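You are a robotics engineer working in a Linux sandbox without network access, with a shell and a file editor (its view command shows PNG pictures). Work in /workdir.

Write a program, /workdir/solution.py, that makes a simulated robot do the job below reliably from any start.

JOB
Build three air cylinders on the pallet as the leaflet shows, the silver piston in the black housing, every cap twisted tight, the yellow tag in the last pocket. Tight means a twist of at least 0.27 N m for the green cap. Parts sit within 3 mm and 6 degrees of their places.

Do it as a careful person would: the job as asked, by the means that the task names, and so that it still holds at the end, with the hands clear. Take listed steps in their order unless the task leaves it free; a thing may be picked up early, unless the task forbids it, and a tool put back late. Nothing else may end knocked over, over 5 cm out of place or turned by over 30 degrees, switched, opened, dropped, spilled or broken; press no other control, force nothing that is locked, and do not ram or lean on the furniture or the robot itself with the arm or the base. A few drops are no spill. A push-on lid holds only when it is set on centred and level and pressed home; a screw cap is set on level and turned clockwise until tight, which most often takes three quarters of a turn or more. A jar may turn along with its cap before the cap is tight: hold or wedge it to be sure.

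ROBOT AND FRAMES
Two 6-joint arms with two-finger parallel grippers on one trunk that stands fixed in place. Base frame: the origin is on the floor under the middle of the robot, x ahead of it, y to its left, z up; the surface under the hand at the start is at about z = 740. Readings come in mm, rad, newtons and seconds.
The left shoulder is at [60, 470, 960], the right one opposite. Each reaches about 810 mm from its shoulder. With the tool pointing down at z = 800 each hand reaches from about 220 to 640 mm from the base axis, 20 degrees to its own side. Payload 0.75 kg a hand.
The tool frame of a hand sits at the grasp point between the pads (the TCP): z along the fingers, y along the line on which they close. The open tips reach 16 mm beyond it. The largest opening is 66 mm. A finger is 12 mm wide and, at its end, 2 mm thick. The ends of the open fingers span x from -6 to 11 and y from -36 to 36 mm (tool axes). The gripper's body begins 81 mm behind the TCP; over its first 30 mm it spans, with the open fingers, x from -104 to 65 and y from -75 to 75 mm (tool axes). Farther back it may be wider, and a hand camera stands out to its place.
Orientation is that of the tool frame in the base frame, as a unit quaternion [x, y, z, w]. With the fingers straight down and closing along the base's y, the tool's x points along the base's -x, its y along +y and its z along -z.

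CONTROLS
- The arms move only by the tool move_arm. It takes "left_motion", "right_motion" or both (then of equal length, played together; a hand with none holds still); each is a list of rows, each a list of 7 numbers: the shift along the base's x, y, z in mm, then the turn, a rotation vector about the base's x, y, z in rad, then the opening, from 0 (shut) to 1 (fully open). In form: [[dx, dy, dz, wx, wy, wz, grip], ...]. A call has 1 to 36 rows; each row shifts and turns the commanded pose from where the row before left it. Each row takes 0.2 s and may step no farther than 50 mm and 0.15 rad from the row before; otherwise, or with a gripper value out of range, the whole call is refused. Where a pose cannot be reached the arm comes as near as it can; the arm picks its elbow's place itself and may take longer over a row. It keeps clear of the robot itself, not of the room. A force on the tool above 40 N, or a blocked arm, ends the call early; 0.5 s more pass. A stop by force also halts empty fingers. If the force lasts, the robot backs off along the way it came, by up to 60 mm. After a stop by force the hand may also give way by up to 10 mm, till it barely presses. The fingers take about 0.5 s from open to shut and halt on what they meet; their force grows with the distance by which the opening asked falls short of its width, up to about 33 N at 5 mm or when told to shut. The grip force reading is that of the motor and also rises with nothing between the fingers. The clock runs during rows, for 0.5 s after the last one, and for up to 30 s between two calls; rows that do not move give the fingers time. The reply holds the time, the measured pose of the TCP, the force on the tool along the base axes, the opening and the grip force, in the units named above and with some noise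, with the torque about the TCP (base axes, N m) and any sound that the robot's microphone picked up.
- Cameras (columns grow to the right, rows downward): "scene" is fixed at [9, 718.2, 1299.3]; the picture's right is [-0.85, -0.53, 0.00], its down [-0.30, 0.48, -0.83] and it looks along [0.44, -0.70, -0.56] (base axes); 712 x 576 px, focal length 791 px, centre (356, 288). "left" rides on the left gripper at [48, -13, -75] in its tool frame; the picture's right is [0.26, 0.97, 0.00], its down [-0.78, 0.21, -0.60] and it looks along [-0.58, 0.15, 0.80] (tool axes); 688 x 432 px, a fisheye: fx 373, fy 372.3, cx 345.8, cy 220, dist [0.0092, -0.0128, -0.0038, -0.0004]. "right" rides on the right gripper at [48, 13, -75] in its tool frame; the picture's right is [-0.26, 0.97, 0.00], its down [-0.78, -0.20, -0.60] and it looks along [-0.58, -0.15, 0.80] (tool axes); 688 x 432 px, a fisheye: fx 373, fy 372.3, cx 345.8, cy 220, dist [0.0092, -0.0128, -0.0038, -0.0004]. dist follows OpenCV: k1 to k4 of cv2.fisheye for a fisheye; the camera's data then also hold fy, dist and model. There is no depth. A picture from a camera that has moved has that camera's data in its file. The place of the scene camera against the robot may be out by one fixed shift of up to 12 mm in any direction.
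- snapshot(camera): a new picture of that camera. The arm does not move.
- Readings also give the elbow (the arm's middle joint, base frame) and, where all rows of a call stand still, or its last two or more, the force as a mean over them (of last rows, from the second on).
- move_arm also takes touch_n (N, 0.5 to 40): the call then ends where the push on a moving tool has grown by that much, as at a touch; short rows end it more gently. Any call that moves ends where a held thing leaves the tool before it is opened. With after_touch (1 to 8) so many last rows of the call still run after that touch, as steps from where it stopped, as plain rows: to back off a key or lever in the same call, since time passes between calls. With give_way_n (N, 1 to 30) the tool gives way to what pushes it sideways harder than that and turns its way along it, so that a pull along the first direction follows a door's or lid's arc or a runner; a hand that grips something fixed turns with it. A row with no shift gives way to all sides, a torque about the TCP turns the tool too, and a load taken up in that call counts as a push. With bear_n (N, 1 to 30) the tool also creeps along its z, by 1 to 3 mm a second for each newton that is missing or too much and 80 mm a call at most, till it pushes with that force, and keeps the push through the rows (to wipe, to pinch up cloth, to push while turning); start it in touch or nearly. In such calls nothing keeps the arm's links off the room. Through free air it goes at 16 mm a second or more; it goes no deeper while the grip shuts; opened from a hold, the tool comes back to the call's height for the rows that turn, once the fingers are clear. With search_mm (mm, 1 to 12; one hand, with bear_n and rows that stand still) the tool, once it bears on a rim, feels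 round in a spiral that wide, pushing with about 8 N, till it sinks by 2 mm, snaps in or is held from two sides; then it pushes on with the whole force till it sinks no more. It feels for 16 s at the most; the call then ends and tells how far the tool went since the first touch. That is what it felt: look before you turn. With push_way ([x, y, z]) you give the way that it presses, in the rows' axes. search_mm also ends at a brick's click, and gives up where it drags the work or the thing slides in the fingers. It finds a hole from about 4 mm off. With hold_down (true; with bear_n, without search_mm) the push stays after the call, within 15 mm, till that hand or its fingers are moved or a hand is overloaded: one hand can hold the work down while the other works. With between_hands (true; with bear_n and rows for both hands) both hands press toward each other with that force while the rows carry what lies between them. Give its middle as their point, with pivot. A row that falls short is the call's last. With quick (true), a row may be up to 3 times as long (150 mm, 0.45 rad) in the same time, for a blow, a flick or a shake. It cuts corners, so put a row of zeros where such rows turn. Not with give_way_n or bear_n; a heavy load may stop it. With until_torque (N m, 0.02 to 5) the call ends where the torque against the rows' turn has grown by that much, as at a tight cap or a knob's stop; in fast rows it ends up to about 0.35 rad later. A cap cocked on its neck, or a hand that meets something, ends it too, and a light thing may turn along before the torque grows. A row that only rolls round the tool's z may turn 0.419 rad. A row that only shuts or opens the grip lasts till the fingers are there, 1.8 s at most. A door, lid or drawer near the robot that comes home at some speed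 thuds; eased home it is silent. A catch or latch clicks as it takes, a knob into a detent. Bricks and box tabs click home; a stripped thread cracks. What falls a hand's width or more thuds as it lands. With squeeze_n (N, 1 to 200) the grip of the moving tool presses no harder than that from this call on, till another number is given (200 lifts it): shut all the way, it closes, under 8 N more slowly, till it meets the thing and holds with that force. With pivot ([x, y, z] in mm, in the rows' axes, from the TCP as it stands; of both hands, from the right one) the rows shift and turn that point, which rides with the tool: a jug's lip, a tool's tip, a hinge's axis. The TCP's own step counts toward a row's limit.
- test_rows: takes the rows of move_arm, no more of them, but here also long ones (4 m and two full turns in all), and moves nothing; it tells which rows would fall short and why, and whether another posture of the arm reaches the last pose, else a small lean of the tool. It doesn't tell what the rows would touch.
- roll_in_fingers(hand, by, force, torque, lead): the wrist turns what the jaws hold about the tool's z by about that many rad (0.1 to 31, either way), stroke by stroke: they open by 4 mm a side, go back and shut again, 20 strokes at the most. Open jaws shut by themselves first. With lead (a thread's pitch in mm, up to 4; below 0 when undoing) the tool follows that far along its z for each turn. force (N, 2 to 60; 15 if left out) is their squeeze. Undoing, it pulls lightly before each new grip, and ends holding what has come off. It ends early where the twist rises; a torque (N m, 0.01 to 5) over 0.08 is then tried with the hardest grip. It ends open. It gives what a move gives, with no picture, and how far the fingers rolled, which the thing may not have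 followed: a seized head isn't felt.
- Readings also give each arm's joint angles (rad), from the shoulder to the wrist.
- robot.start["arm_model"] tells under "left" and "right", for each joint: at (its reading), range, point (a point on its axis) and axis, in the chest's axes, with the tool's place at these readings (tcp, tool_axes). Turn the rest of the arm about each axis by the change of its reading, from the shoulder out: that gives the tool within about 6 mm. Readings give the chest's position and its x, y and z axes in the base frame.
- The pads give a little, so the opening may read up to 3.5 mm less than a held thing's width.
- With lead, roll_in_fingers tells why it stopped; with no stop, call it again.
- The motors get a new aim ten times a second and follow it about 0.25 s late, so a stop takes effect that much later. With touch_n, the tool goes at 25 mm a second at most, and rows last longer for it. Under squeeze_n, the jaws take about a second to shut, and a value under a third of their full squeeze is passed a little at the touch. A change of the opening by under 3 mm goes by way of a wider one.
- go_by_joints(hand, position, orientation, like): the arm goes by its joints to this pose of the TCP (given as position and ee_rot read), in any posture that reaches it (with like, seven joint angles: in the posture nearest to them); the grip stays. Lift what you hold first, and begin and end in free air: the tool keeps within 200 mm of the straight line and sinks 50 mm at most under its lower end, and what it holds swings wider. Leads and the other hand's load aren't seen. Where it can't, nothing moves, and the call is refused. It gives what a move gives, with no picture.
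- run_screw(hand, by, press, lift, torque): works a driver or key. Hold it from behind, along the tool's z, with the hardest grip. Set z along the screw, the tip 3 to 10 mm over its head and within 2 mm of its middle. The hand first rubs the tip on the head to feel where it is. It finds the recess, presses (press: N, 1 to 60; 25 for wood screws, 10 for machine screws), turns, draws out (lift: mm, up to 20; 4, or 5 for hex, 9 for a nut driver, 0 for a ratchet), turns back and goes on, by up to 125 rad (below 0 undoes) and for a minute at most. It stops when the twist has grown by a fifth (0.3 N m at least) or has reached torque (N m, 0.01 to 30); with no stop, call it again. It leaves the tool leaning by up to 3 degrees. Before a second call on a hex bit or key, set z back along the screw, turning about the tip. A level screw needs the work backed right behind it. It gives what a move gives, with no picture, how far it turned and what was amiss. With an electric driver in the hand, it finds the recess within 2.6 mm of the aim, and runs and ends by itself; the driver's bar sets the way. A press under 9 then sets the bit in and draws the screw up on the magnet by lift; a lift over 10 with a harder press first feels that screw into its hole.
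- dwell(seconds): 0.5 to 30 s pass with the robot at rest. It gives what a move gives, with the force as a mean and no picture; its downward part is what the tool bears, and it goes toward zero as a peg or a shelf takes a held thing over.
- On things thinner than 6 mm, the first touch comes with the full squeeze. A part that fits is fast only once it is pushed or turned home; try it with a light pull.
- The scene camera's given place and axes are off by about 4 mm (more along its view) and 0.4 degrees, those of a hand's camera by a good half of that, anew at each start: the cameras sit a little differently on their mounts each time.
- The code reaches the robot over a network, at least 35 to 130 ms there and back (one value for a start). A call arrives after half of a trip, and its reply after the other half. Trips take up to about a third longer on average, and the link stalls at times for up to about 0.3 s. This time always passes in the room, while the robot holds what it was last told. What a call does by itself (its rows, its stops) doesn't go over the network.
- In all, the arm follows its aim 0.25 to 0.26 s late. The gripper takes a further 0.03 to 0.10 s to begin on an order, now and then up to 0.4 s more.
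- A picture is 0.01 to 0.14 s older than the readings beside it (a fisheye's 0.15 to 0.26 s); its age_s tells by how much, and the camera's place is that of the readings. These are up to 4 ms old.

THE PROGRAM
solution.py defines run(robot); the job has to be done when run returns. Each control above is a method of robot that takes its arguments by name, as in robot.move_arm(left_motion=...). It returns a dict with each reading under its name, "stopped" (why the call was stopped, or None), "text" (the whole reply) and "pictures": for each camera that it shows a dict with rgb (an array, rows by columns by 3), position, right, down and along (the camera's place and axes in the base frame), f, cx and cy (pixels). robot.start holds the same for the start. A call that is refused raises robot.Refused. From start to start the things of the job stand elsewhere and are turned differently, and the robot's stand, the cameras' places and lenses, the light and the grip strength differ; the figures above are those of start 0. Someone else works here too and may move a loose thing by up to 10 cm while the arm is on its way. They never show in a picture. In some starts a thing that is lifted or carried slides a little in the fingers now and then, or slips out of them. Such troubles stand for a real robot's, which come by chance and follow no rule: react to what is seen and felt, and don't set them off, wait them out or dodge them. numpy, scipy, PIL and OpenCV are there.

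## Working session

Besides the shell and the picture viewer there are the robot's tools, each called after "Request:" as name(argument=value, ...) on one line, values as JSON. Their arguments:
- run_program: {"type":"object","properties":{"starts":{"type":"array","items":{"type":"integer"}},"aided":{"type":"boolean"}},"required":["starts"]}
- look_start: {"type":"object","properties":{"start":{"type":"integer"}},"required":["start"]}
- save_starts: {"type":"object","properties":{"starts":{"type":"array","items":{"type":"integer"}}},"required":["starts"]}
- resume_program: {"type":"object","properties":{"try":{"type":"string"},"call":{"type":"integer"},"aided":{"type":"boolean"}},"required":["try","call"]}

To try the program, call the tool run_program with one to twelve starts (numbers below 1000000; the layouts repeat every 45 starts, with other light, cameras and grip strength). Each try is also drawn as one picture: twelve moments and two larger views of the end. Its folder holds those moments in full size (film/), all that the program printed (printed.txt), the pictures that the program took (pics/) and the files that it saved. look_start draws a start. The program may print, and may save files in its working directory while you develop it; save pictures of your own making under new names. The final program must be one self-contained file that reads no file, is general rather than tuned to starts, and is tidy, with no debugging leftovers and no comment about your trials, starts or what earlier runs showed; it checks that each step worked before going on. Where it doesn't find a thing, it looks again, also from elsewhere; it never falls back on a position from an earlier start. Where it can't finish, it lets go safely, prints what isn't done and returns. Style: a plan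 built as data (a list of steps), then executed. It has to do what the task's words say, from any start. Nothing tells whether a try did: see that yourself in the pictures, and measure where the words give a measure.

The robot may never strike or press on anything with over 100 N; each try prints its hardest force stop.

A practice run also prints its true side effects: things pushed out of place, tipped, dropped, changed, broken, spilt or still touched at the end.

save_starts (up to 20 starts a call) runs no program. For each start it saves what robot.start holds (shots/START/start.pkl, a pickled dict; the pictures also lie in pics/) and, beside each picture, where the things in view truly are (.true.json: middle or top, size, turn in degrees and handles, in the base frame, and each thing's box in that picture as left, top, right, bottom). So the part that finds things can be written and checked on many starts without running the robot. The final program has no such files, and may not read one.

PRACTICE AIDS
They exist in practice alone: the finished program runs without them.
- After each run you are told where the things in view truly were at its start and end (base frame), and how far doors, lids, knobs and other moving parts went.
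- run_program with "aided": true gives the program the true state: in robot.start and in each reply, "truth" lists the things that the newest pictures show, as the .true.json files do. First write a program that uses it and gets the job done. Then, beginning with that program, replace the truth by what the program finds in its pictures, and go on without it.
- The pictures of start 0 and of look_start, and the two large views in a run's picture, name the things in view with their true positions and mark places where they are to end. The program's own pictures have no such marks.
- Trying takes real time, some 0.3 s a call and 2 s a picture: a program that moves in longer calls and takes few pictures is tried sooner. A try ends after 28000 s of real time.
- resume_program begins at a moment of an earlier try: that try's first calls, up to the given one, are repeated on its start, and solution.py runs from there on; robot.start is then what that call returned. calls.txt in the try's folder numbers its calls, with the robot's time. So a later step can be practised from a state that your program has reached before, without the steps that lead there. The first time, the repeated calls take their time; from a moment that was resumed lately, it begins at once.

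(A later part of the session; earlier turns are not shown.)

```bash
cd /workdir; cat src/a_geometry.py src/b_view.py src/c_arm.py
```

```text
"""Builds three air cylinders and sets the data tag on the pallet, in the leaflet's order.

Lengths are in mm and angles in rad. A pose is a 4 x 4 matrix in the base frame.
"""
import copy
import functools
import itertools
from dataclasses import dataclass, replace

import cv2
import numpy as np
from scipy import ndimage
from scipy.spatial import ConvexHull
from scipy.spatial.transform import Rotation

# ---------------------------------------------------------------------------- geometry

DEG = np.pi / 180
UP = np.array([0.0, 0.0, 1.0])


def turn(vector):
    return Rotation.from_rotvec(np.array(vector, float)).as_matrix()


def turn_of(matrix):
    return Rotation.from_matrix(matrix).as_rotvec()


def rot_y(angle):
    c, s = np.cos(angle), np.sin(angle)
    return np.array([[c, 0, s], [0, 1, 0], [-s, 0, c]])


def rot_z(angle):
    c, s = np.cos(angle), np.sin(angle)
    return np.array([[c, -s, 0], [s, c, 0], [0, 0, 1]])


def pose(position, axes=np.eye(3)):
    result = np.eye(4)
    result[:3, :3], result[:3, 3] = axes, position
    return result


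def inverse(frame):
    return pose(-frame[:3, :3].T @ frame[:3, 3], frame[:3, :3].T)


def carry(frame, points):
    return np.asarray(points, float) @ frame[:3, :3].T + frame[:3, 3]


def nudged(frame, twist):
    """The frame shifted by twist[:3] and turned about its own origin by twist[3:]."""
    return pose(frame[:3, 3] + twist[:3], turn(twist[3:]) @ frame[:3, :3])


def shifted(frame, shift):
    return pose(frame[:3, 3] + shift, frame[:3, :3])


def spun(frame, centre, angle):
    """The frame turned about the vertical through centre."""
    return pose(centre + rot_z(angle) @ (frame[:3, 3] - centre), rot_z(angle) @ frame[:3, :3])


def twist_between(start, end):
    return np.r_[end[:3, 3] - start[:3, 3], turn_of(end[:3, :3] @ start[:3, :3].T)]


def stretch(start, end, step, swing=0.14):
    """Poses along the straight line from start to end, at most step mm and swing rad apart."""
    twist = twist_between(start, end)
    count = int(max(1, np.ceil(norm(twist[:3]) / step), np.ceil(norm(twist[3:]) / swing)))
    return [nudged(start, twist * k / count) for k in range(1, count + 1)]


def norm(vectors):
    return np.linalg.norm(vectors, axis=-1)


def unit(vectors):
    return vectors / np.maximum(norm(vectors), 1e-9)[..., None]


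def wrap(angle, period=2 * np.pi):
    return (angle + period / 2) % period - period / 2


def tilt_of(frame):
    return np.arccos(np.clip(frame[2, 2], -1, 1))


def yaw_of(frame):
    return np.arctan2(frame[1, 0], frame[0, 0])


def tool_axes(heading, lean):
    """Fingers down and closing level, their tips leaning forward along the heading."""
    return rot_z(heading) @ rot_y(-lean) @ np.diag([-1.0, 1.0, -1.0])


def heading_and_lean(tool):
    heading = np.arctan2(-tool[0, 1], tool[1, 1])
    return heading, np.arctan2(tool[:3, 2] @ rot_z(heading)[:, 0], -tool[2, 2])


class Setback(Exception):
    """A step did not work out and may be tried again."""


def persist(action, tries):
    """Calls the action with the number of the try till it works."""
    for attempt in range(tries):
        try:
            return action(attempt)
        except Setback as reason:
            dev.log(dev.n(), 'RETRY', reason)  #DBG
            if attempt == tries - 1:
                raise
            print(f"{reason}; trying again")


# ---------------------------------------------------------------------------- pictures

class View:
    """A picture with the pose of its camera, and the pixels that the fingers leave free."""

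    def __init__(self, picture):
        self.rgb = np.asarray(picture["rgb"])
        axes = np.array([picture["right"], picture["down"], picture["along"]], float).T
        self.camera = pose(picture["position"], Rotation.from_matrix(axes).as_matrix())
        self.focal = np.array([picture["f"], picture.get("fy", picture["f"])])
        self.centre = np.array([picture["cx"], picture["cy"]])
        self.dist = picture.get("dist")
        self.free = np.ones(self.rgb.shape[:2], bool)
        self.screens = []  # blocks that hide what is behind them
        smooth = cv2.GaussianBlur(self.rgb.astype(np.float32), (0, 0), 0.7)
        self.colour = smooth / np.percentile(smooth.mean(2), 75)

    @property
    def eye(self):
        return self.camera[:3, 3]

    def slopes(self):
        """The change of colour from column to column and from row to row, against the brightness there."""
        return [np.float32(np.gradient(self.colour, axis=axis) / (norm(self.colour) + 0.2)[..., None]) for axis in (1, 0)]

    def bend(self, angle):
        return 1 + angle ** 2 * np.polyval(self.dist[::-1], angle ** 2)

    def project(self, points):
        local = (np.asarray(points, float) - self.eye) @ self.camera[:3, :3]
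        if self.dist is None:
            return local[..., :2] / local[..., 2:] * self.focal + self.centre
        radius = norm(local[..., :2]) + 1e-9
        angle = np.minimum(np.arctan2(radius, local[..., 2]), 1.3)
        return local[..., :2] * (angle * self.bend(angle) / radius)[..., None] * self.focal + self.centre

    def rays(self, pixels):
        flat = (np.asarray(pixels, float) - self.centre) / self.focal
        depth = np.ones(flat.shape[:-1])
        if self.dist is not None:
            angle = radius = norm(flat) + 1e-9
            for _ in range(6):
                angle = radius / self.bend(angle)
            depth = radius / np.tan(angle)
        return unit(np.concatenate([flat, depth[..., None]], -1)) @ self.camera[:3, :3].T

    def on_level(self, pixels, height):
        rays = self.rays(pixels)
        return self.eye + rays * ((height - self.eye[2]) / np.minimum(rays[..., 2], -1e-3))[..., None]

    def shows(self, pixels, border=4):
        rows, columns = self.free.shape
        u, v = np.clip(pixels[..., 0], 0, columns - 1), np.clip(pixels[..., 1], 0, rows - 1)
        inside = (u >= border) & (u < columns - border) & (v >= border) & (v < rows - border)
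        return inside & self.free[v.astype(int), u.astype(int)]

    def sees(self, points):
        seen, rays = self.shows(self.project(points)), points - self.eye
        for block in self.screens:
            level = self.eye + rays * ((block.top - self.eye[2]) / np.minimum(rays[:, 2:], -1e-3))
            seen &= (points[:, 2] > block.top - 2) | (block.aside(level) > 0)
        return seen

    def hide(self, corners, margin=0):
        """Marks the pixels behind the convex body with these corners as hidden."""
        share = np.linspace(0, 1, 7)[:, None, None, None]
        points = (corners[:, None] * share + corners[None] * (1 - share)).reshape(-1, 3)
        hull = cv2.convexHull(np.round(self.project(points)).astype(np.int32))
        hidden = np.zeros(self.free.shape, np.uint8)
        cv2.fillConvexPoly(hidden, hull, 1)
        cv2.polylines(hidden, [hull], True, 1, 2 * margin + 1)
        self.free = self.free & (hidden == 0)

    def drift(self, point, shifts):
        """By how many pixels things near the point move with each of the shifts."""
        return (self.project(point + shifts) - self.project(point))[:, None]

    def pixels_per_mm(self, point):
        return self.focal[0] / norm(point - self.eye)


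def sample(image, pixels):
    """The image's values at these pixels, interpolated."""
    flat = pixels.reshape(-1, 2).astype(np.float32)
    grid = np.pad(flat, ((0, -len(flat) % 1000), (0, 0))).reshape(-1, 1000, 2)
    values = cv2.remap(image, grid, None, cv2.INTER_LINEAR, borderMode=cv2.BORDER_REPLICATE)
    return values.reshape(-1, *image.shape[2:])[:len(flat)].reshape(pixels.shape[:-1] + image.shape[2:])


# An outline is an array of edge points. Each has its place, its direction along the edge, a direction
# across the edge and the change of colour that way, which is zero where it may be any.

GRAIN, TINT_GRAIN = 0.035, 0.01  # the change of light, and of tint, from pixel to pixel on a plain surface
ANY, LIGHT = np.zeros(3), unit(np.ones(3))
RED, GREEN = unit(np.array([1, -0.5, -0.5])), unit(np.array([-0.5, 1, -0.5]))
YELLOW, BRONZE = unit(np.array([0.5, 0.5, -1])), unit(np.array([1, 0, -1.0]))


def circle(radius, height, change, centre=(0, 0), count=48):
    """A level circle, with this change of colour from its inside to its outside."""
    angle = np.linspace(0, 2 * np.pi, count, endpoint=False)
    outward = np.stack([np.cos(angle), np.sin(angle), 0 * angle], 1)
    return np.stack([radius * outward + [*centre, height], np.cross(UP, outward), outward,
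                     np.tile(change, (count, 1))], 1)


def line(start, end, across, change, count):
    start, end = np.array(start, float), np.array(end, float)
    places = start + np.linspace(0.1, 0.9, count)[:, None] * (end - start)
    return np.stack([places, *(np.tile(row, (count, 1)) for row in (unit(end - start), across, change))], 1)


def drum(eye, radius, low, high, change, count=48):
    """The silhouette of an upright cylinder as it is seen from the eye."""
    pieces = []
    for height, way in ((low, -1), (high, 1)):
        rim = circle(radius, height, change, count=count)
        wall_shows = rim[:, 2] @ eye > radius
        rim[:, 2, 2] = way
        pieces.append(rim[wall_shows != (way * (eye[2] - height) > 0)])
    if norm(eye[:2]) > 1.5 * radius:
        for side in (1, -1):
            outward = rot_z(np.arctan2(eye[1], eye[0]) + side * np.arccos(radius / norm(eye[:2])))[:, 0]
            pieces.append(line(radius * outward + low * UP, radius * outward + high * UP, outward, change,
                               int(1 + (high - low) * count / radius / 12)))
    return np.concatenate(pieces)


def crosses(eye, outline, radius, low, high):
    """Which of the outline's lines of sight run through this upright cylinder, before or behind their point."""
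    rays = outline[:, 0] - eye
    ends = np.sort((np.array([low, high]) - eye[2]) / (rays[:, 2:] + 1e-9), 1)
    nearest = np.clip(-(rays[:, :2] @ eye[:2]) / (norm(rays[:, :2]) ** 2 + 1e-9), ends[:, 0], ends[:, 1])
    return norm(eye[:2] + nearest[:, None] * rays[:, :2]) < radius


def projected_outline(view, outline, frame):
    """Places, pixels, pixel normals and changes of colour of the outline's points that the view shows."""
    places = carry(frame, outline[:, 0])
    pixels = view.project(places)
    along = view.project(places + 0.1 * outline[:, 1] @ frame[:3, :3].T) - pixels
    across = view.project(places + 0.1 * outline[:, 2] @ frame[:3, :3].T) - pixels
    normals = unit(along[:, ::-1] * [1, -1])
    normals *= np.sign(np.sum(normals * across, 1))[:, None]
    shown = view.sees(places)
    return places[shown], pixels[shown], normals[shown], outline[shown, 3]


def edge_strength(slope, changes):
    return np.where(changes.any(-1), np.sum(slope * changes, -1), norm(slope))


def nearest_edges(view, pixels, normals, changes, reach):
    """Offset along each normal, and contrast, of the best edge within reach pixels."""
    steps = np.arange(-np.ceil(reach) - 1, np.ceil(reach) + 1.1, 0.5)
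    lanes = pixels[:, None] + normals[:, None] * steps[:, None]
    aside = normals[:, None, ::-1] * [1, -1]
    profile = sum(sample(view.colour, lanes + k * aside) for k in (-1, 0, 1)) / 3
    slope = edge_strength(profile[:, 2:] - profile[:, :-2], changes[:, None])
    before, at, after, steps = slope[:, :-2], slope[:, 1:-1], slope[:, 2:], steps[2:-2]
    peaks = np.where((at >= before) & (at >= after), at, 0) / (norm(profile[:, 2:-2]) + 0.2)
    peaks *= view.shows(lanes[:, 2:-2], 1)
    best = np.argmax(np.sqrt(np.maximum(peaks, 0)) * (1 - 0.4 * (steps / reach) ** 2), 1)
    before, at, after, contrast = (a[np.arange(len(best)), best] for a in (before, at, after, peaks))
    return steps[best] + 0.25 * (before - after) / np.minimum(before - 2 * at + after, -1e-6), contrast


@dataclass
class Fit:
    frame: np.ndarray
    covariance: np.ndarray
    matched: int = 0
    shown: int = 0

    @property
    def share(self):
        return self.matched / max(self.shown, 1)


def spread(*deviations):
    return np.diag(np.square(deviations, dtype=float))


def fit_outline(views, outline_at, expected, covariance, reaches, start=None, faint=0.015, noise=0.8):
    """The pose near the expected one at which the outline lies on the edges of the views.

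    outline_at gives the outline as it is seen from a point of the thing's own frame.
    """
    fit = Fit(expected if start is None else start, covariance)
    prior = np.linalg.inv(covariance)
    for reach in reaches:
        slopes, misses, shown = [np.zeros((0, 6))], [np.zeros(0)], 0
        for view in views:
            outline = outline_at(carry(inverse(fit.frame), view.eye))
            places, pixels, normals, changes = projected_outline(view, outline, fit.frame)
            if len(places):
                offset, strength = nearest_edges(view, pixels, normals, changes, reach)
                slope = np.stack([np.sum((view.project(places + 0.01 * axis) - pixels) * normals, 1)
                                  for axis in np.eye(3)], 1) / 0.01
                slopes.append(np.c_[slope, np.cross(places - fit.frame[:3, 3], slope)][strength > faint])
                misses.append(offset[strength > faint])
                shown += len(places)
        slopes, misses = np.concatenate(slopes), np.concatenate(misses)
        step, so_far = np.zeros(6), twist_between(expected, fit.frame)
        for width in np.array([3, 2, 1.4, 1, 1]) * max(0.5, reach / 6):
            weights = 1 / (1 + ((misses - slopes @ step) / width) ** 2) ** 2 / (noise * max(1, reach / 3)) ** 2
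            information = (slopes.T * weights) @ slopes + prior
            step = np.linalg.solve(information, (slopes.T * weights) @ misses - prior @ so_far)
        matched = int(np.sum(abs(misses - slopes @ step) < 0.8))
        fit = Fit(nudged(fit.frame, step), np.linalg.inv(information), matched, shown)
    return fit


def outline_scores(view, outline_at, frame, shifts):
    """For each shift of the frame, how well the view's edges run along the outline (1 at best, 0 by chance).

    Edges that all run one way count for little. Also gives the share of the outline that the view shows.
    """
    outline = outline_at(carry(inverse(frame), view.eye))
    _, pixels, normals, changes = projected_outline(view, outline, frame)
    if not len(pixels):
        return np.zeros(len(shifts)), 0.0
    pixels = np.float32(pixels) + np.float32(view.drift(frame[:3, 3], shifts))
    known, (u, v) = changes.any(1), np.float32(normals.T)
    changes = np.float32(np.where(known[:, None], changes, LIGHT))
    by_u, by_v = (np.einsum("spc,pc->sp", sample(image, pixels), changes) for image in view.slopes)
    across, along = by_u * u + by_v * v, by_u * v - by_v * u
    grain = np.float32(np.maximum(GRAIN * abs(changes @ LIGHT), TINT_GRAIN))
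    scores = np.where(known, across * abs(across), across ** 2 - along ** 2) / (across ** 2 + along ** 2 + grain ** 2)
    uu, vv, uv = (scores @ weights / len(u) for weights in (u * u, v * v, u * v))
< truncated 31 characters >um(uu * vv - uv ** 2, 0)) * (uu + vv > 0), len(u) / len(outline)


@dataclass(frozen=True)
class Colour:
    """Ranges of the logs of red and of blue over green, and of the brightness against the table's."""
    red: tuple = (-9, 9)
    blue: tuple = (-9, 9)
    light: tuple = (0, 9)

    def covers(self, colours):
        tints = np.log((colours + 0.02) / (colours[..., 1:2] + 0.02))
        values = np.stack([tints[..., 0], tints[..., 2], colours.mean(-1)], -1)
        low, high = np.transpose([self.red, self.blue, self.light])
        return np.all((values > low) & (values < high), -1)

# ---------------------------------------------------------------------------- the arms

UPPER_ARM, FOREARM, HAND, ELBOW_OFFSET = 305.85, 300.0, 199.8, 0.196
JOINT_LOW = np.array([-3.0, -1.75, 0.42, -2.9, 0.2, -2.95])
JOINT_HIGH = np.array([3.0, 1.21, 3.0, 2.9, 2.15, 2.95])
EASY_LOW, EASY_HIGH = np.array([-2.0, -1.2, 1.0, -2.0, 0.7, -2.2]), np.array([2.0, 1.0, 2.8, 2.0, 1.9, 2.2])
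EASY_SCALE = np.array([0.4, 0.2, 0.15, 0.4, 0.15, 0.4])
SHOULDER, ELBOW, WRIST = 1, 2, [3, 4]
# How far each joint trails its command and sags under it, in all postures and for each mm of reach.
PLAY, PLAY_PER_MM = np.array([1.0, 1.7, 6.3, 3.7, 4.5, 2.0]) / 1000, np.array([0, 2.5e-5, 0, 0, 0, 0])
SAG, SAG_PER_MM = np.array([0, 0, 0.010, 0, 0, 0]), np.array([0, 4e-5, 0, 0, 0, 0])
# A dying shake that frees the elbow's and the wrist's joints and leaves them near their command.
SHAKE = np.outer([-30, 20, -14, 9, -5, 0], [0, 0, -0.75, 0.65, 1, 0]) / 1000
MAX_OPENING = 66.0
TIP = np.array([3.6, 0.0, 16.5])

# One finger, from its pad outward: the corners of its body and the lines of its silhouette.
FINGER_BODY = np.array([[8.6, 0, 16.6], [8.6, 2.3, 16.6], [-1.4, -0.3, 16.6], [-1.4, 2.3, 16.6],
                        [17, 0, -25], [16, 18, -20], [-16, 0, -25], [-16, 18, -20]])
FINGER_ROOT = np.array([[15, 0, -24], [16, 18, -22], [-16, 0, -22], [-16, 18, -22], [22, 3, -38], [23, 30, -36],
                        [-24, 0, -58], [-24, 30, -58], [25, 0, -58], [25, 30, -58]])
FINGER_LINES = [([5.22, -0.24, 16.55], [-1.18, -0.26, 16.55], [0, -1, 1], LIGHT, 8),
                ([-1.18, -0.26, 16.55], [-15.9, 3.78, -24.45], [-0.3, -1, 0], LIGHT, 20),
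                ([8.44, 2.22, 16.55], [15.83, 17.14, -19.45], [1, 0.5, 1], LIGHT, 20)]


def on_both_fingers(points, opening):
    return [(np.asarray(points) + [0, opening / 2, 0]) * [1, side, 1] for side in (1, -1)]


def finger_outline(opening):
    outline = np.concatenate([line(*edge) for edge in FINGER_LINES])
    outline[:, 0, 1] += opening / 2
    mirrored = outline.copy()
    mirrored[:, :3, 1] *= -1
    return np.concatenate([outline, mirrored])


class Arm:
    """One arm: its kinematics, its readings and moves that allow for the friction in its joints."""

    def __init__(self, robot, name):
        self.robot, self.name = robot, name
        self.side = 1 if name == "left" else -1
        self.shoulder = np.add(robot.start["chest position"], robot.start["arm_model"][name]["point"][1])
        self.errors = np.zeros(12)
        self.take_reading(robot.start)
        self.mount = inverse(self.read) @ View(robot.start["pictures"][name]).camera
        self.command = self.aim(self.backward(self.read))
        self.grip = min(1.0, self.opening / MAX_OPENING)

    def take_reading(self, reply):
        self.read = pose(reply[self.name + "_position"], Rotation.from_quat(reply[self.name + "_ee_rot"]).as_matrix())
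        self.joints = np.delete(reply[self.name + "_joint angles"], 2)
        self.opening = reply[self.name + "_grip_width"]
        self.force = np.array(reply[self.name + "_force"])
        self.moment = np.array(reply[self.name + "_moment"])

    def forward(self, joints):
        base = rot_z(-self.side * joints[0])
        forearm = base @ rot_y(joints[1] + joints[2])
        wrist = self.shoulder + UPPER_ARM * base @ rot_y(joints[1] + ELBOW_OFFSET)[:, 2] + FOREARM * forearm[:, 2]
        axes = forearm @ rot_z(-self.side * joints[3]) @ rot_y(joints[4]) @ rot_z(-self.side * joints[5])
        return pose(wrist + HAND * axes[:, 2], axes)

    def backward(self, tool):
        """The joints, elbow up, that bring the tool nearest to this pose."""
        wrist = tool[:3, 3] - HAND * tool[:3, 2] - self.shoulder
        bend = np.arccos(np.clip((wrist @ wrist - UPPER_ARM ** 2 - FOREARM ** 2) / (2 * UPPER_ARM * FOREARM), -1, 1))
        swing = np.arctan2(wrist[1], wrist[0])
        raised = np.arctan2(norm(wrist[:2]), wrist[2]) - np.arctan2(FOREARM * np.sin(bend),
                                                                    UPPER_ARM + FOREARM * np.cos(bend))
        rest = (rot_z(swing) @ rot_y(raised + bend)).T @ tool[:3, :3]
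        return np.array([-self.side * swing, raised - ELBOW_OFFSET, bend + ELBOW_OFFSET,
                         -self.side * np.arctan2(rest[1, 2], rest[0, 2]), np.arccos(np.clip(rest[2, 2], -1, 1)),
                         -self.side * np.arctan2(rest[2, 1], -rest[2, 0])])

    def correction(self, joints, errors=None):
        """What turns a read pose into the true one, given the errors of the joints and of the shoulder's seat."""
        errors = self.errors if errors is None else errors
        seat = nudged(pose(self.shoulder), errors[6:]) @ pose(-self.shoulder)
        return seat @ self.forward(joints + errors[:6]) @ inverse(self.forward(joints))

    @property
    def tool(self):
        return self.correction(self.joints) @ self.read

    def as_read(self, tool):
        read = tool
        for _ in range(3):
            read = inverse(self.correction(self.backward(read))) @ tool
        return read

    def strain(self, tool):
        """A cost that grows as the pose stretches the arm out or brings its joints near their ends."""
        joints = self.backward(tool) - self.errors[:6]
        if np.any(joints < JOINT_LOW) or np.any(joints > JOINT_HIGH):
            return np.inf
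        return np.sum((np.maximum(np.maximum(EASY_LOW - joints, joints - EASY_HIGH), 0) / EASY_SCALE) ** 2)

    def bearing(self, point):
        return np.arctan2(point[1] - self.shoulder[1], point[0] - self.shoulder[0])

    def aim(self, joints, way=0.0):
        """The command that brings the arm to these joints, each coming this way (-1 to 1)."""
        reach = norm((self.forward(joints)[:3, 3] - self.shoulder)[:2])
        return self.forward(joints + (PLAY + PLAY_PER_MM * reach) * way - SAG - SAG_PER_MM * reach)

    def send(self, commands, rest=0):
        """Moves the commanded pose through these poses. Returns why it stopped, if it did."""
        rows = []
        for command in commands:
            for passed in stretch(self.command, command, 48.0):
                rows.append([*map(float, twist_between(self.command, passed)), self.grip])
                self.command = passed
        rows += [[0.0] * 6 + [self.grip]] * rest
        for first in range(0, len(rows), 36):
            reply = self.robot.move_arm(**{self.name + "_motion": rows[first:first + 36]})
            for arm in (self, self.other):
                arm.take_reading(reply)
                if reply["stopped"]:
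                    arm.command = arm.aim(arm.backward(arm.read))
            if reply["stopped"]:
                return reply["stopped"]
        return None

    def course(self, path):
        """Commands that lead the joints along the path, first taking up their play wherever they turn round."""
        commands, joints, way = [], self.backward(self.read), None
        for wanted in path:
            before, way = way, np.clip((wanted - joints) / (0.004 if way is None else 0.002), -1, 1)
            if before is None or abs(way - before)[SHOULDER] > 1:
                commands.append(self.aim(joints, way))
            commands.append(self.aim(wanted, way))
            joints = wanted
        return commands

    def drive(self, commands, joints, rest=0, trust=0.6):
        """Sends commands that should end at these joints, and learns from where they really end."""
        stopped = self.send(commands, rest)
        if stopped:
            raise Setback(f"the {self.name} arm was stopped: {stopped}")
        self.command = nudged(self.command, trust * twist_between(self.forward(joints), self.read))

    def joints_along(self, tools, step):
        corners = [self.read] + [self.as_read(tool) for tool in tools]
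        return [self.backward(passed) for start, end in zip(corners, corners[1:])
                for passed in stretch(start, end, step)]

    def move(self, *tools, step=40.0, rest=0, trust=0.6):
        """Goes along straight lines by these true poses, and eases into the last."""
        path = self.joints_along(tools, step)
        before = path[-2] if len(path) > 1 else self.backward(self.read)
        if abs(path[-1] - before).max() > 0.03:
            path.insert(-1, 0.3 * before + 0.7 * path[-1])
        self.drive(self.course(path), path[-1], rest, trust)

    def swing(self, start, end):
        """Joints along the way on which all of them turn evenly, a row apart."""
        frames = [self.forward(joints) for joints in np.linspace(start, end, 9)]
        steps = np.array([twist_between(*pair) for pair in zip(frames, frames[1:])])
        count = 8 * max(norm(steps[:, :3]).max() / 44, norm(steps[:, 3:]).max() / 0.135)
        return list(np.linspace(start, end, int(count) + 2)[1:])

    def follow(self, path, rest=0):
        """Goes along these joints, and eases into the last."""
        before = path[-2] if len(path) > 1 else self.backward(self.read)
        if abs(path[-1] - before).max() > 0.03:
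            path = path[:-1] + [0.3 * before + 0.7 * path[-1], path[-1]]
        self.drive(self.course(path), path[-1], rest)

    def place_of(self, joints, point):
        return carry(self.correction(joints) @ self.forward(joints), point)

    def solve(self, point, target, free):
        """The joints that bring this point of the tool to the target when only the free ones move."""
        joints = self.backward(self.read)
        for _ in range(3):
            place = self.place_of(joints, point)
            slopes = np.stack([self.place_of(joints + 1e-4 * axis, point) - place for axis in np.eye(6)[free]], 1)
            joints[free] += 1e-4 * np.linalg.lstsq(slopes, target - place, rcond=None)[0]
        return joints

    def hover(self, tool, height):
        """The pose from which the shoulder alone brings the tool down by about this height."""
        joints = self.backward(tool)
        joints[SHOULDER] -= height / norm((tool[:3, 3] - self.shoulder)[:2])
        return self.forward(joints)

    def line_up(self, point, target, tolerance, by=SHOULDER, tries=7):
        """Sets the wrist so that the shoulder alone will bring this point of the tool down on the target.

        By the elbow, the point is brought right to the target.
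        """
        for _ in range(tries):
            joints = self.backward(self.read)
            change = (self.solve(point, target, [by, *WRIST]) - joints) * (SHAKE[0] != 0)
            astray = abs(change) * [0, 0, 2 * HAND, HAND, HAND, 0] > tolerance
            if not astray.any() or (by == ELBOW and norm(self.place_of(joints, point) - target) < tolerance):
                return True
            joints += change * astray
            self.drive([self.aim(joints + shake * astray) for shake in SHAKE], joints, trust=0.5)
        return False

    def sink(self, point, height, step=4.0):
        """The joints along which the shoulder alone brings this point of the tool to that height."""
        start, end = self.backward(self.read), self.backward(self.read)
        place = self.place_of(start, point)
        for _ in range(3):
            end[SHOULDER] += (self.place_of(end, point)[2] - height) / norm((place - self.shoulder)[:2])
        return list(np.linspace(start, end, int(np.ceil(abs(place[2] - height) / step)) + 1)[1:])

    def relax(self):
        """Takes the push off the joints, so that none creeps on later."""
        self.send([self.aim(self.backward(self.read))])

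    def want_opening(self, opening):
        self.grip = float(np.clip(opening / MAX_OPENING, 0, 1))

    def set_opening(self, opening):
        self.want_opening(opening)
        self.send([], rest=1)

    def raised(self, tool, height):
        """The pose lifted till the whole hand is above this height, and drawn in if the arm is too short for that."""
        tool = shifted(tool, UP * max(0, height - carry(tool, hand_points(self.side, 66))[:, 2].min()))
        for _ in range(30):
            if self.backward(tool)[ELBOW] > 0.6:
                break
            tool = shifted(tool, -5 * rot_z(self.bearing(tool[:3, 3] - HAND * tool[:3, 2]))[:, 0])
        return tool

    def route(self, goal, height, bow):
        """Joints on the way up to the height, across in a bow toward the robot, and down to the goal."""
        goal = self.as_read(goal)
        start, end = self.raised(self.read, height), self.raised(goal, height)
        swing = self.swing(self.backward(start), self.backward(end))
        bows = bow * np.sin(np.linspace(0, np.pi, len(swing) + 1)[1:])
        legs = (stretch(self.read, start, 35),
                [self.raised(shifted(self.forward(joints), [-back, 0, 0]), height) for joints, back in zip(swing, bows)],
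                stretch(end, goal, 35))
        return [[self.backward(passed) for passed in leg] for leg in legs]

    def look(self):
        """A picture by the hand's camera, with the readings that place it."""
        view = View(self.robot.snapshot(camera=self.name)["pictures"][self.name])
        view.arm, view.joints, view.read, view.opening = self, self.joints, self.read, self.opening
        self.place(view)
        self.hide_fingers(view)
        return view

    def place(self, view):
        view.camera = self.correction(view.joints) @ view.read @ self.mount

    def hide_fingers(self, view):
        view.free = np.ones_like(view.free)
        for body in on_both_fingers(FINGER_BODY, view.opening) + on_both_fingers(FINGER_ROOT, view.opening):
            view.hide(carry(view.camera @ inverse(self.mount), body), margin=4)

    def find_fingers(self, views):
        """Works out how the camera truly sits on the hand from the open fingers in its pictures."""
        view = copy.copy(views[0])
        view.camera, view.free = self.mount, np.ones_like(view.free)
        view.colour = np.max([other.colour for other in views], axis=0)
        fit = fit_outline([view], lambda eye: finger_outline(view.opening), np.eye(4),
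                          spread(3, 3, 3, 0.003, 0.003, 0.003), (30, 20, 12, 7, 4, 3), faint=0.12)
        if fit.share < 0.6:
            raise Setback(f"the {self.name} fingers do not show clearly")
        self.mount = inverse(fit.frame) @ self.mount
        for view in views:
            self.place(view)
            self.hide_fingers(view)
```

```bash
cd /workdir; cat src/d_pallet.py src/e_parts.py
```

```text
# ---------------------------------------------------------------------------- the pallet

TABLE, PALLET_TOP, POCKET_DEPTH = 740.0, 775.0, 4.0
POCKET_RADIUS, POCKET_X, POCKET_Y = 20.68, 59.42, 35.03
LABEL_Y, LABEL_HALF = -47.95, (25.1, 6.6)

# The leaflet's pockets, as seen from the pallet's label.
POCKETS = {"back left": (-POCKET_X, POCKET_Y), "back right": (POCKET_X, POCKET_Y),
           "front right": (POCKET_X, -POCKET_Y), "front left": (-POCKET_X, -POCKET_Y)}


def pallet_outline(pockets, label=True):
    x, y = LABEL_HALF
    edges = [circle(POCKET_RADIUS, 0, LIGHT, POCKETS[name], 40) for name in pockets]
    for side in (1, -1) if label else ():
        edges.append(line([-x, LABEL_Y + side * y, 0.7], [x, LABEL_Y + side * y, 0.7], [0, -side, 0], LIGHT, 14))
        edges.append(line([side * x, LABEL_Y - y, 0.7], [side * x, LABEL_Y + y, 0.7], [-side, 0, 0], LIGHT, 5))
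    return np.concatenate(edges)


class Calibration:
    """A Kalman filter that learns both arms' errors and the pallet's pose from views of the pallet.

    An arm has lasting errors in its joints and seat, and passing ones that change with its posture.
    """

    LASTING = np.r_[np.array([1.0, 0.6, 0.6, 2.5, 1.0, 4.0]) * DEG, 2.0, 2.0, 3.0, [0.3 * DEG] * 3]
    PASSING = np.array([0.05, 0.06, 0.09, 0.15, 0.15, 0.15]) * DEG
    ONE_VIEW = spread(0.15, 0.15, 0.15, 0.001, 0.001, 0.001)

    def __init__(self, arms):
        self.arms = arms
        self.slots = {arm.name: 3 + 18 * k + np.arange(18) for k, arm in enumerate(arms)}
        self.joints = {arm.name: arm.joints for arm in arms}
        self.state = np.zeros(39)
        self.covariance = spread(1, 1, 1, *self.LASTING, *self.PASSING, *self.LASTING, *self.PASSING)

    @property
    def pallet(self):
        return pose([*self.state[:2], PALLET_TOP], rot_z(self.state[2]))

    def set_pallet(self, frame, shift, swing):
        self.state[:3] = frame[0, 3], frame[1, 3], yaw_of(frame)
        self.covariance[:3], self.covariance[:, :3] = 0, 0
        self.loosen_pallet(shift, swing)

    def loosen_pallet(self, shift, swing):
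        self.covariance[:3, :3] += spread(shift, shift, swing)

    def errors(self, arm, state):
        own = state[self.slots[arm.name]]
        return np.r_[own[:6] + own[12:], own[6:12]]

    def follow(self, view):
        """Lets the passing errors fade by how far the joints have gone since the arm's last view."""
        arm = view.arm
        slots = self.slots[arm.name][12:]
        kept = np.ones(39)
        kept[slots] = np.exp(-abs(view.joints - self.joints[arm.name]) / 0.6)
        self.joints[arm.name] = view.joints
        self.state *= kept
        self.covariance *= np.outer(kept, kept)
        self.covariance[slots, slots] += self.PASSING ** 2 * (1 - kept[slots] ** 2)
        arm.errors = self.errors(arm, self.state)
        arm.place(view)

    def forget_passing(self, views):
        """Places these views anew by the lasting errors alone."""
        for arm in self.arms:
            slots = self.slots[arm.name][12:]
            self.state[slots], self.covariance[slots], self.covariance[:, slots] = 0, 0, 0
            self.covariance[slots, slots] = self.PASSING ** 2
            arm.errors = self.errors(arm, self.state)
        for view in views:
            view.arm.place(view)

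    def seen_pallet(self, view, state):
        """Where the pallet would show in the view if this state were the true one."""
        truly = view.arm.correction(view.joints, self.errors(view.arm, state))
        return view.arm.correction(view.joints) @ inverse(truly) @ pose([*state[:2], PALLET_TOP], rot_z(state[2]))

    def doubt(self, view):
        """How the pallet's pose in the view depends on the state, and how uncertain it is."""
        slopes = np.stack([twist_between(self.pallet, self.seen_pallet(view, self.state + 1e-5 * axis)) / 1e-5
                           for axis in np.eye(39)], 1)
        lever = np.eye(6)
        lever[:3, 3:] = np.cross(np.eye(3), self.pallet[:3, 3] - view.read[:3, 3]).T
        return slopes, slopes @ self.covariance @ slopes.T + lever @ self.ONE_VIEW @ lever.T

    def learn(self, view, outline, start=None, least=30):
        """Fits the pallet in the view and takes the result in. Returns the fit, or None if it is poor."""
        slopes, doubt = self.doubt(view)
        blur = np.sqrt(np.trace(doubt[:3, :3])) * view.pixels_per_mm(self.pallet[:3, 3])
        reaches = [reach for reach in (14, 9, 6) if reach < 4 * blur and (start is None or reach < 10)] + [4, 3, 2.5]
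        fit = fit_outline([view], lambda eye: outline, self.pallet, doubt, reaches, start=start)
        if fit.matched < least or fit.share < 0.5:
            return None
        gain = self.covariance @ slopes.T @ np.linalg.inv(doubt)
        state = self.state
        for _ in range(3):
            state = self.state + gain @ (twist_between(self.seen_pallet(view, state), fit.frame)
                                         + slopes @ (state - self.state))
        self.state = state
        self.covariance -= gain @ (doubt - fit.covariance) @ gain.T
        for arm in self.arms:
            arm.errors = self.errors(arm, self.state)
        view.arm.place(view)
        return fit

    def follow_pallet(self, expected, seen):
        """Shifts and turns the pallet toward a pocket that is seen off its place. The arms' errors stay as they are."""
        miss, lever = (seen - expected)[:2], expected[:2] - self.state[:2]
        if norm(miss) > 2.5:
            self.loosen_pallet(norm(miss) / 2, norm(miss) / 150)
        slopes = np.c_[np.eye(2), [-lever[1], lever[0]]]
        own, noise = self.covariance[:3, :3], spread(1.5, 1.5)
        gain = own @ slopes.T @ np.linalg.inv(slopes @ own @ slopes.T + noise)
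        kept = np.eye(39)
        kept[:3, :3] -= gain @ slopes
        self.state[:3] += gain @ miss
        self.covariance = kept @ self.covariance @ kept.T
        self.covariance[:3, :3] += gain @ noise @ gain.T


# The table as a map, with a cell every 1.5 mm.
CELL, MAP_CORNER = 1.5, np.array([150.0, -420.0])
MAP = MAP_CORNER + CELL * np.stack(np.meshgrid(np.arange(380), np.arange(620), indexing="ij"), -1)


def mapped(view, image, height):
    """The view's image laid on the map at this height, and the cells that it shows from near enough."""
    places = np.dstack([MAP, np.zeros(MAP.shape[:2]) + height])
    pixels = view.project(places)
    return sample(image, pixels), view.shows(pixels) & (norm(places - view.eye) < 2 * (view.eye[2] - height) + 40)


def pocket_map(view):
    """For each cell, from 0 to 1: how much it looks like the middle of a pocket, a ring round a plain floor."""
    grey, shown = mapped(view, np.log(view.colour.mean(2) + 0.05), PALLET_TOP)
    slope = np.dstack(np.gradient(grey)) * shown[..., None]
    around = CELL * np.stack(np.mgrid[-16:17, -16:17], -1)
    ring, floor = np.exp(-(norm(around) - POCKET_RADIUS) ** 2), 1.0 * (norm(around) < 14)
    rough = cv2.filter2D(norm(slope), -1, floor / floor.sum())
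    slope /= (norm(slope) + 0.02)[..., None]
    rim = sum(cv2.filter2D(slope[..., k], -1, unit(around)[..., k] * ring / ring.sum()) for k in (0, 1))
    return np.clip(rim / 0.3 - 1, 0, 1) * np.clip(2 - rough / 0.02, 0, 1)


def spot_pallet(views, blur, expected=None):
    """How many pockets fit the views at best, and the pallet's pose for that, up to half a turn."""
    pockets = 0
    for view in views:
        away = CELL * np.minimum(cv2.distanceTransform(np.uint8(pocket_map(view) < 0.3), cv2.DIST_L2, 5), 50)
        pockets = pockets + np.exp(-(away / blur) ** 2)
    pockets = np.sqrt(pockets)
    yaws, scales, near = np.arange(0, 180, 3) * DEG, [1.0], True
    if expected is not None:
        yaws, scales = yaw_of(expected) + np.arange(-14, 15, 2) * DEG, np.arange(0.91, 1.1, 0.03)
        near = norm(MAP - expected[:2, 3]) < 50
    best = 0.0, None
    for yaw, scale in itertools.product(yaws, scales):
        steps = np.round(np.array(list(POCKETS.values())) @ rot_z(yaw)[:2, :2].T * scale / CELL).astype(int)
        score = near * sum(np.roll(pockets, -step, (0, 1)) for step in steps)
        if score.max() > best[0]:
            seen = np.r_[MAP[score == score.max()][0], PALLET_TOP]
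            best = score.max(), pose(views[0].eye + (seen - views[0].eye) / scale, rot_z(yaw))
    return best


def print_on_label(views, pallet):
    """How strongly the views are patterned where this pose puts the pallet's label."""
    patch = np.mgrid[-22:22.1, LABEL_Y - 5:LABEL_Y + 5.1, 0.7:1].reshape(3, -1).T
    contrasts = []
    for view in views:
        pixels = view.project(carry(pallet, patch))
        if view.shows(pixels).mean() > 0.7:
            grey = sample(view.colour, pixels[view.shows(pixels)]).mean(1)
            contrasts.append(grey.std() / grey.mean())
    return np.median(contrasts) if contrasts else 0.1

# ---------------------------------------------------------------------------- the parts
# A part's frame has its origin in the middle of its foot and its z along its axis.

RADIUS, HOUSING_HEIGHT, TUBE_HEIGHT, CAP_HEIGHT, CAP_PLATE = 19.9, 25.0, 23.0, 8.0, 3.6
CYLINDER_HEIGHT, THIRD = 28.8, 120 * DEG
PROUD = 4.0  # how much higher a cap stands on the housing's rim than in its seat
OVERHANG = 16 * DEG
COIL_RADIUS, COIL_PITCH, WIRE_RADIUS = 6.75, 3.9, 0.62
REDDISH, GREENISH = Colour(red=(0.6, 9)), Colour(red=(-9, -0.22), blue=(-9, -0.1))
YELLOWISH, BRONZED = Colour(red=(-0.1, 0.35), blue=(-9, -0.6)), Colour(red=(0.08, 0.9), blue=(-1.6, -0.06))
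BLACK, GREY = Colour(red=(-0.45, 0.2), light=(0, 0.33)), Colour((-0.28, 0.05), (-0.08, 0.26), (0.3, 9))
TEAL = Colour((-0.7, -0.3), (0.04, 0.35), (0.3, 0.8))


def housing_outline(eye, bore, shine, contrast):
    """The rim's inner edge, the tube's top and, if it stands out, the silhouette."""
    edges = [circle(16.9, HOUSING_HEIGHT, shine), circle(12.35, TUBE_HEIGHT, -shine, count=36),
             circle(bore, TUBE_HEIGHT, shine, count=36)] if eye[2] > HOUSING_HEIGHT + 0.4 * norm(eye[:2]) else []
    return np.concatenate(edges + [drum(eye, RADIUS, 0, HOUSING_HEIGHT, contrast, 60 if contrast.any() else 30)])


def piston_outline(eye, radius, contrast):
    """The silhouette; on a piston that hardly stands out, also the seal, the rod's end and its hole."""
    head, rod = drum(eye, radius, 0, 3, contrast, 30), drum(eye, 3.6, 3, 21, contrast, 16)
    if contrast.any():
        return np.concatenate([head[~crosses(eye, head, 4.1, 3, 21)], rod[~crosses(eye, rod, radius + 0.5, 0, 3)]])
    if eye[2] < 3:
        rod = rod[~crosses(eye, rod, radius + 0.5, 0, 3)]
    else:
        head = head[~crosses(eye, head, 4.1, 3, 21)]
    seal = np.concatenate([circle(radius, 0.8, LIGHT, count=70), circle(radius, 2.2, LIGHT, count=70)])
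    faces = seal[:, 2] @ unit(eye) > 0.45
    seal[:, 2] = np.sign(seal[:, 0, 2:] - 1.5) * UP
    return np.concatenate([head, rod, seal[faces]] + [circle(1.5, 21, LIGHT, count=24)] * int(unit(eye)[2] > 0.5))


@functools.lru_cache(None)
def spring_wire():
    """Points of the wire, and its direction there: four turns between two closed ends."""
    turns = np.linspace(-1, 5, 270)
    wire = np.stack([COIL_RADIUS * np.cos(2 * np.pi * turns), COIL_RADIUS * np.sin(2 * np.pi * turns),
                     0.7 + COIL_PITCH * np.clip(turns, 0, 4)], 1)
    return wire, unit(np.gradient(wire, axis=0))


def spring_outline(eye):
    """The edges of the wire where no other turn covers them, or the silhouette from where it is too fine to see."""
    if norm(eye) > 195:
        return drum(eye, 7.2, 0.5, 16.5, -BRONZE, 30)
    whole = spring_wire()[0]
    wire, along = (rows[::2] for rows in spring_wire())
    across = unit(np.cross(along, eye - wire))
    edges = np.concatenate([np.stack([wire + WIRE_RADIUS * side * across, along, side * across, 0 * wire - BRONZE], 1)
                            for side in (1, -1)])
    nearest = (unit(edges[:, 0] + 0.5 * edges[:, 2] - eye) @ unit(whole - eye).T).max(1)
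    return edges[np.arccos(np.minimum(nearest, 1)) * norm(eye - whole.mean(0)) > WIRE_RADIUS + 0.35]


def cap_outline(eye, top=CAP_HEIGHT):
    return drum(eye, RADIUS - 0.1, top - CAP_PLATE, top, -GREEN, 72)


def cylinder_outline(eye):
    return cap_outline(eye, CYLINDER_HEIGHT)


def tag_outline(eye):
    rings = [circle(radius + 0.65 * side, 18, side * YELLOW, count=24) for radius in (9.7, 13.7) for side in (1, -1)]
    return np.concatenate([drum(eye, RADIUS, 0, 18, -YELLOW, 60)] + rings * int(eye[2] > 40))


def ring(radius, height, count=16):
    return circle(radius, height, ANY, count=count)[:, 0]


@dataclass(frozen=True, eq=False)
class Kind:
    """A kind of part."""
    name: str
    colour: Colour
    skin: np.ndarray  # points at which it shows that colour
    outline: callable
    profile: tuple  # radius and height of the rims on which it can rest
    grip_depth: float  # how far under its top the tips take it
    mouth: float = 0.0  # how high over the pallet its foot is as it enters its place,
    seat: float = -POCKET_DEPTH  # and once it is in
    drop: float = 0.0  # how far above its seat the fingers have to let it go
    lying_tilt: float = None
    rights_itself: float = 0.0  # from up to this tilt
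    lying_grips: tuple = ()  # how it can be taken when it lies: how far from its foot, how wide and how far askew
    phases: int = 1  # in how many turns about its axis it looks different
    least_score: float = 0.4
    crown: np.ndarray = None  # the points that still show once it is inside a housing

    @property
    def height(self):
        return self.profile[-1][1]

    @property
    def radius(self):
        return max(radius for radius, _ in self.profile)

    @property
    def width(self):
        return 2 * self.profile[-1][0]

    def middle(self, frame):
        return carry(frame, UP * self.height / 2)

    def depth_under(self, axes):
        """How far the part reaches below its origin when it is turned this way."""
        return max(radius * norm(axes[2, :2]) - height * axes[2, 2] for radius, height in self.profile)

    def resting(self, axes, place, level):
        """The part's frame when it rests on the level with its middle over the place."""
        return pose([*(place[:2] - axes[:2, 2] * self.height / 2), level + self.depth_under(axes)], axes)

    def off_upright(self, axes):
        """The tilt from standing; a part that lies level can stand on either end."""
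        tilt = tilt_of(axes)
        return min(tilt, np.pi - tilt) if self.lying_tilt == 90 * DEG else tilt

    @property
    def spins(self):
        return [rot_z(2 * np.pi * k / self.phases) for k in range(self.phases)]

    def postures(self, place, level, spins=None):
        """The frames in which it may stand or lie there. A piston's rod may also hang over an edge."""
        spins = self.spins[:spins]
        frames = [self.resting(spin, place, level) for spin in spins]
        if self.lying_tilt is not None:
            for heading in np.arange(0, 180 if self.lying_tilt == 90 * DEG else 360, 15) * DEG:
                frames += [self.resting(rot_z(heading) @ rot_y(self.lying_tilt) @ spin, place, level) for spin in spins]
                if self.lying_tilt > 90 * DEG:
                    frames.append(frames[-1] @ pose([0, 0, 0], rot_y(OVERHANG)))
        return frames


def housing(name, colour, bore, shine, contrast):
    outline = functools.partial(housing_outline, bore=bore, shine=shine, contrast=contrast)
    return Kind(name, colour, ring(18.4, 24), outline, ((RADIUS, 0), (RADIUS, HOUSING_HEIGHT)), grip_depth=11)


def piston(name, colour, radius, contrast, least_score):
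    outline = functools.partial(piston_outline, radius=radius, contrast=contrast)
    return Kind(name, colour, np.r_[ring(radius - 2, 3, 8), ring(1, 10, 4), ring(1, 16, 4)], outline,
                ((radius, 0), (radius, 3), (3.6, 21)), grip_depth=7, mouth=19, seat=-1, drop=10,
                lying_tilt=np.pi / 2 + np.arctan2(radius - 3.6, 18), rights_itself=30 * DEG,
                lying_grips=((13.5, 7.2, 0), (1.5, 2 * radius, 0), (10.5, 21.5, 90 * DEG)), least_score=least_score,
                crown=ring(2.4, 21))


RED_HOUSING = housing("red housing", REDDISH, 10.5, np.array([1.0, 0, 0]), -RED)
BLACK_HOUSING = housing("black housing", BLACK, 8.5, LIGHT, LIGHT)
SILVER_HOUSING = housing("silver housing", GREY, 10.5, LIGHT, ANY)
BLACK_PISTON = piston("black piston", BLACK, 9.5, LIGHT, least_score=0.4)
SILVER_PISTON = piston("silver piston", GREY, 7.5, ANY, least_score=0.22)
SPRING = Kind("spring", BRONZED, spring_wire()[0][::9], spring_outline, ((7.5, 0), (7.5, 17)), grip_depth=6,
              mouth=20, seat=2.5, drop=10, lying_tilt=90 * DEG, rights_itself=21 * DEG, lying_grips=((8.5, 15, 0), (8.5, 17, 90 * DEG)),
              phases=6, least_score=0.1, crown=ring(COIL_RADIUS, 16.4))
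CAP = Kind("green cap", GREENISH, ring(9, CAP_HEIGHT), cap_outline,
           ((16.4, 0), (RADIUS, CAP_HEIGHT - CAP_PLATE), (RADIUS, CAP_HEIGHT)), grip_depth=3.8, mouth=21, seat=16.8)
TAG = Kind("yellow tag", YELLOWISH, ring(17, 18), tag_outline, ((RADIUS, 0), (RADIUS, 18)), grip_depth=8,
           least_score=0.25)
CYLINDER = Kind("cylinder", GREENISH, ring(9, CYLINDER_HEIGHT), cylinder_outline,
                ((RADIUS, 0), (RADIUS, CYLINDER_HEIGHT)), grip_depth=12.5, rights_itself=42 * DEG)
POCKET = Kind("pocket", Colour(), ring(10, 0), lambda eye: circle(POCKET_RADIUS, 0, LIGHT, count=80),
              ((POCKET_RADIUS, 0),), grip_depth=0, seat=0)


@dataclass(eq=False)
class Part:
    kind: Kind
    frame: np.ndarray
    level: float
    score: float = 1.0

    @property
    def middle(self):
        return self.kind.middle(self.frame)

    @property
    def upright(self):
        return tilt_of(self.frame) < 30 * DEG


def refit(view, kind, frame, shift, lift, tilt, reaches=(4, 3, 2.5)):
    """Fits the part's outline near this frame, from which it may be off by about so much."""
    covariance, axis = spread(shift, shift, lift, tilt, tilt, 0.12 * norm(frame[:2, 2]) + 0.001), frame[:3, 2]
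    covariance[3:, 3:] += np.outer(axis, axis) * 0.4 ** 2 * (kind.phases > 1)
    return fit_outline([view], kind.outline, frame, covariance, reaches)


def turn_of_marks(view, frame, radius, height, half_width):
    """The yaw, up to a third of a turn, of three light marks on this circle of the frame, and how clear they are."""
    angles = np.arange(360) * DEG
    centre = carry(frame, UP * height)
    level = np.stack([np.cos(angles), np.sin(angles), -(frame[0, 2] * np.cos(angles) + frame[1, 2] * np.sin(angles))], 1)
    pixels = view.project(centre + radius * level)
    light, shown = np.log(sample(view.colour, pixels)[:, 0] + 0.05), 1.0 * view.shows(pixels)

    def mean_about(half):
        total, count = (ndimage.uniform_filter1d(row, 2 * half + 1, mode="wrap") for row in (light * shown, shown))
        return total / np.maximum(count, 1e-3)

    clear = (shown * (mean_about(half_width) - mean_about(3 * half_width))).reshape(3, 120).sum(0)
    return angles[np.argmax(clear)], clear.max()


def best_frame(views, kind, frames, reach):
    """Of these frames, each shifted by up to reach mm, the one that the views bear out best, and its score."""
    step = max(reach / 16, 1.2 / max(view.pixels_per_mm(frames[0][:3, 3]) for view in views))
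    ticks = step * np.arange(-np.ceil(reach / step), np.ceil(reach / step) + 1)
    shifts = np.array([(x, y, 0) for x in ticks for y in ticks])
    best = -1.0, frames[0]
    for frame in frames:
        total, weight = 0, 0.3
        for view in views:
            scores, share = outline_scores(view, kind.outline, frame, shifts)
            skin = carry(frame, kind.skin)
            pixels = view.project(skin[view.sees(skin)]) + view.drift(frame[:3, 3], shifts)
            if pixels.size:
                scores *= np.minimum(kind.colour.covers(sample(view.colour, pixels)).mean(1) / 0.8, 1)
            if len(views) > 1:
                scores = cv2.blur(cv2.dilate(scores.reshape(len(ticks), -1), np.ones((4, 4))), (2, 2)).ravel()
            total, weight = total + scores * share ** 2, weight + share ** 2
        if total.max() / weight > best[0]:
            best = total.max() / weight, shifted(frame, shifts[np.argmax(total)])
    return best


def locate(view, kind, frame, reach, lift, tilt, heights=(0,)):
    """Seeks the part within reach of this frame, at these heights over it. Returns its score and its fit."""
    frames = [shifted(frame, height * UP) @ pose([0, 0, 0], spin) for height in heights for spin in kind.spins]
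    score, found = best_frame([view], kind, frames, reach)
    return score, refit(view, kind, found if score > 0.1 else frame, 1.0, lift, tilt, (6, 4, 3, 2.5))


def locate_capped(view, frame, reach):
    """The cylinder's frame, shifted to where the view shows the middle of its cap, which may be proud and cocked."""
    foot = UP * (CYLINDER_HEIGHT - CAP_HEIGHT)
    score, fit = locate(view, CAP, frame @ pose(foot), reach, 2.0, 0.08, (0, PROUD / 2, PROUD))
    dev.log('  capped %.2f' % score, fit.matched, fit.shown, twist_between(frame @ pose(foot), fit.frame) * [1, 1, 1, 57, 57, 57], dev.theta(fit.frame[:3, 3]))  #DBG
    plate = UP * (CAP_HEIGHT - CAP_PLATE / 2)
    return replace(fit, frame=shifted(frame, carry(fit.frame, plate) - carry(frame, foot + plate)))
```

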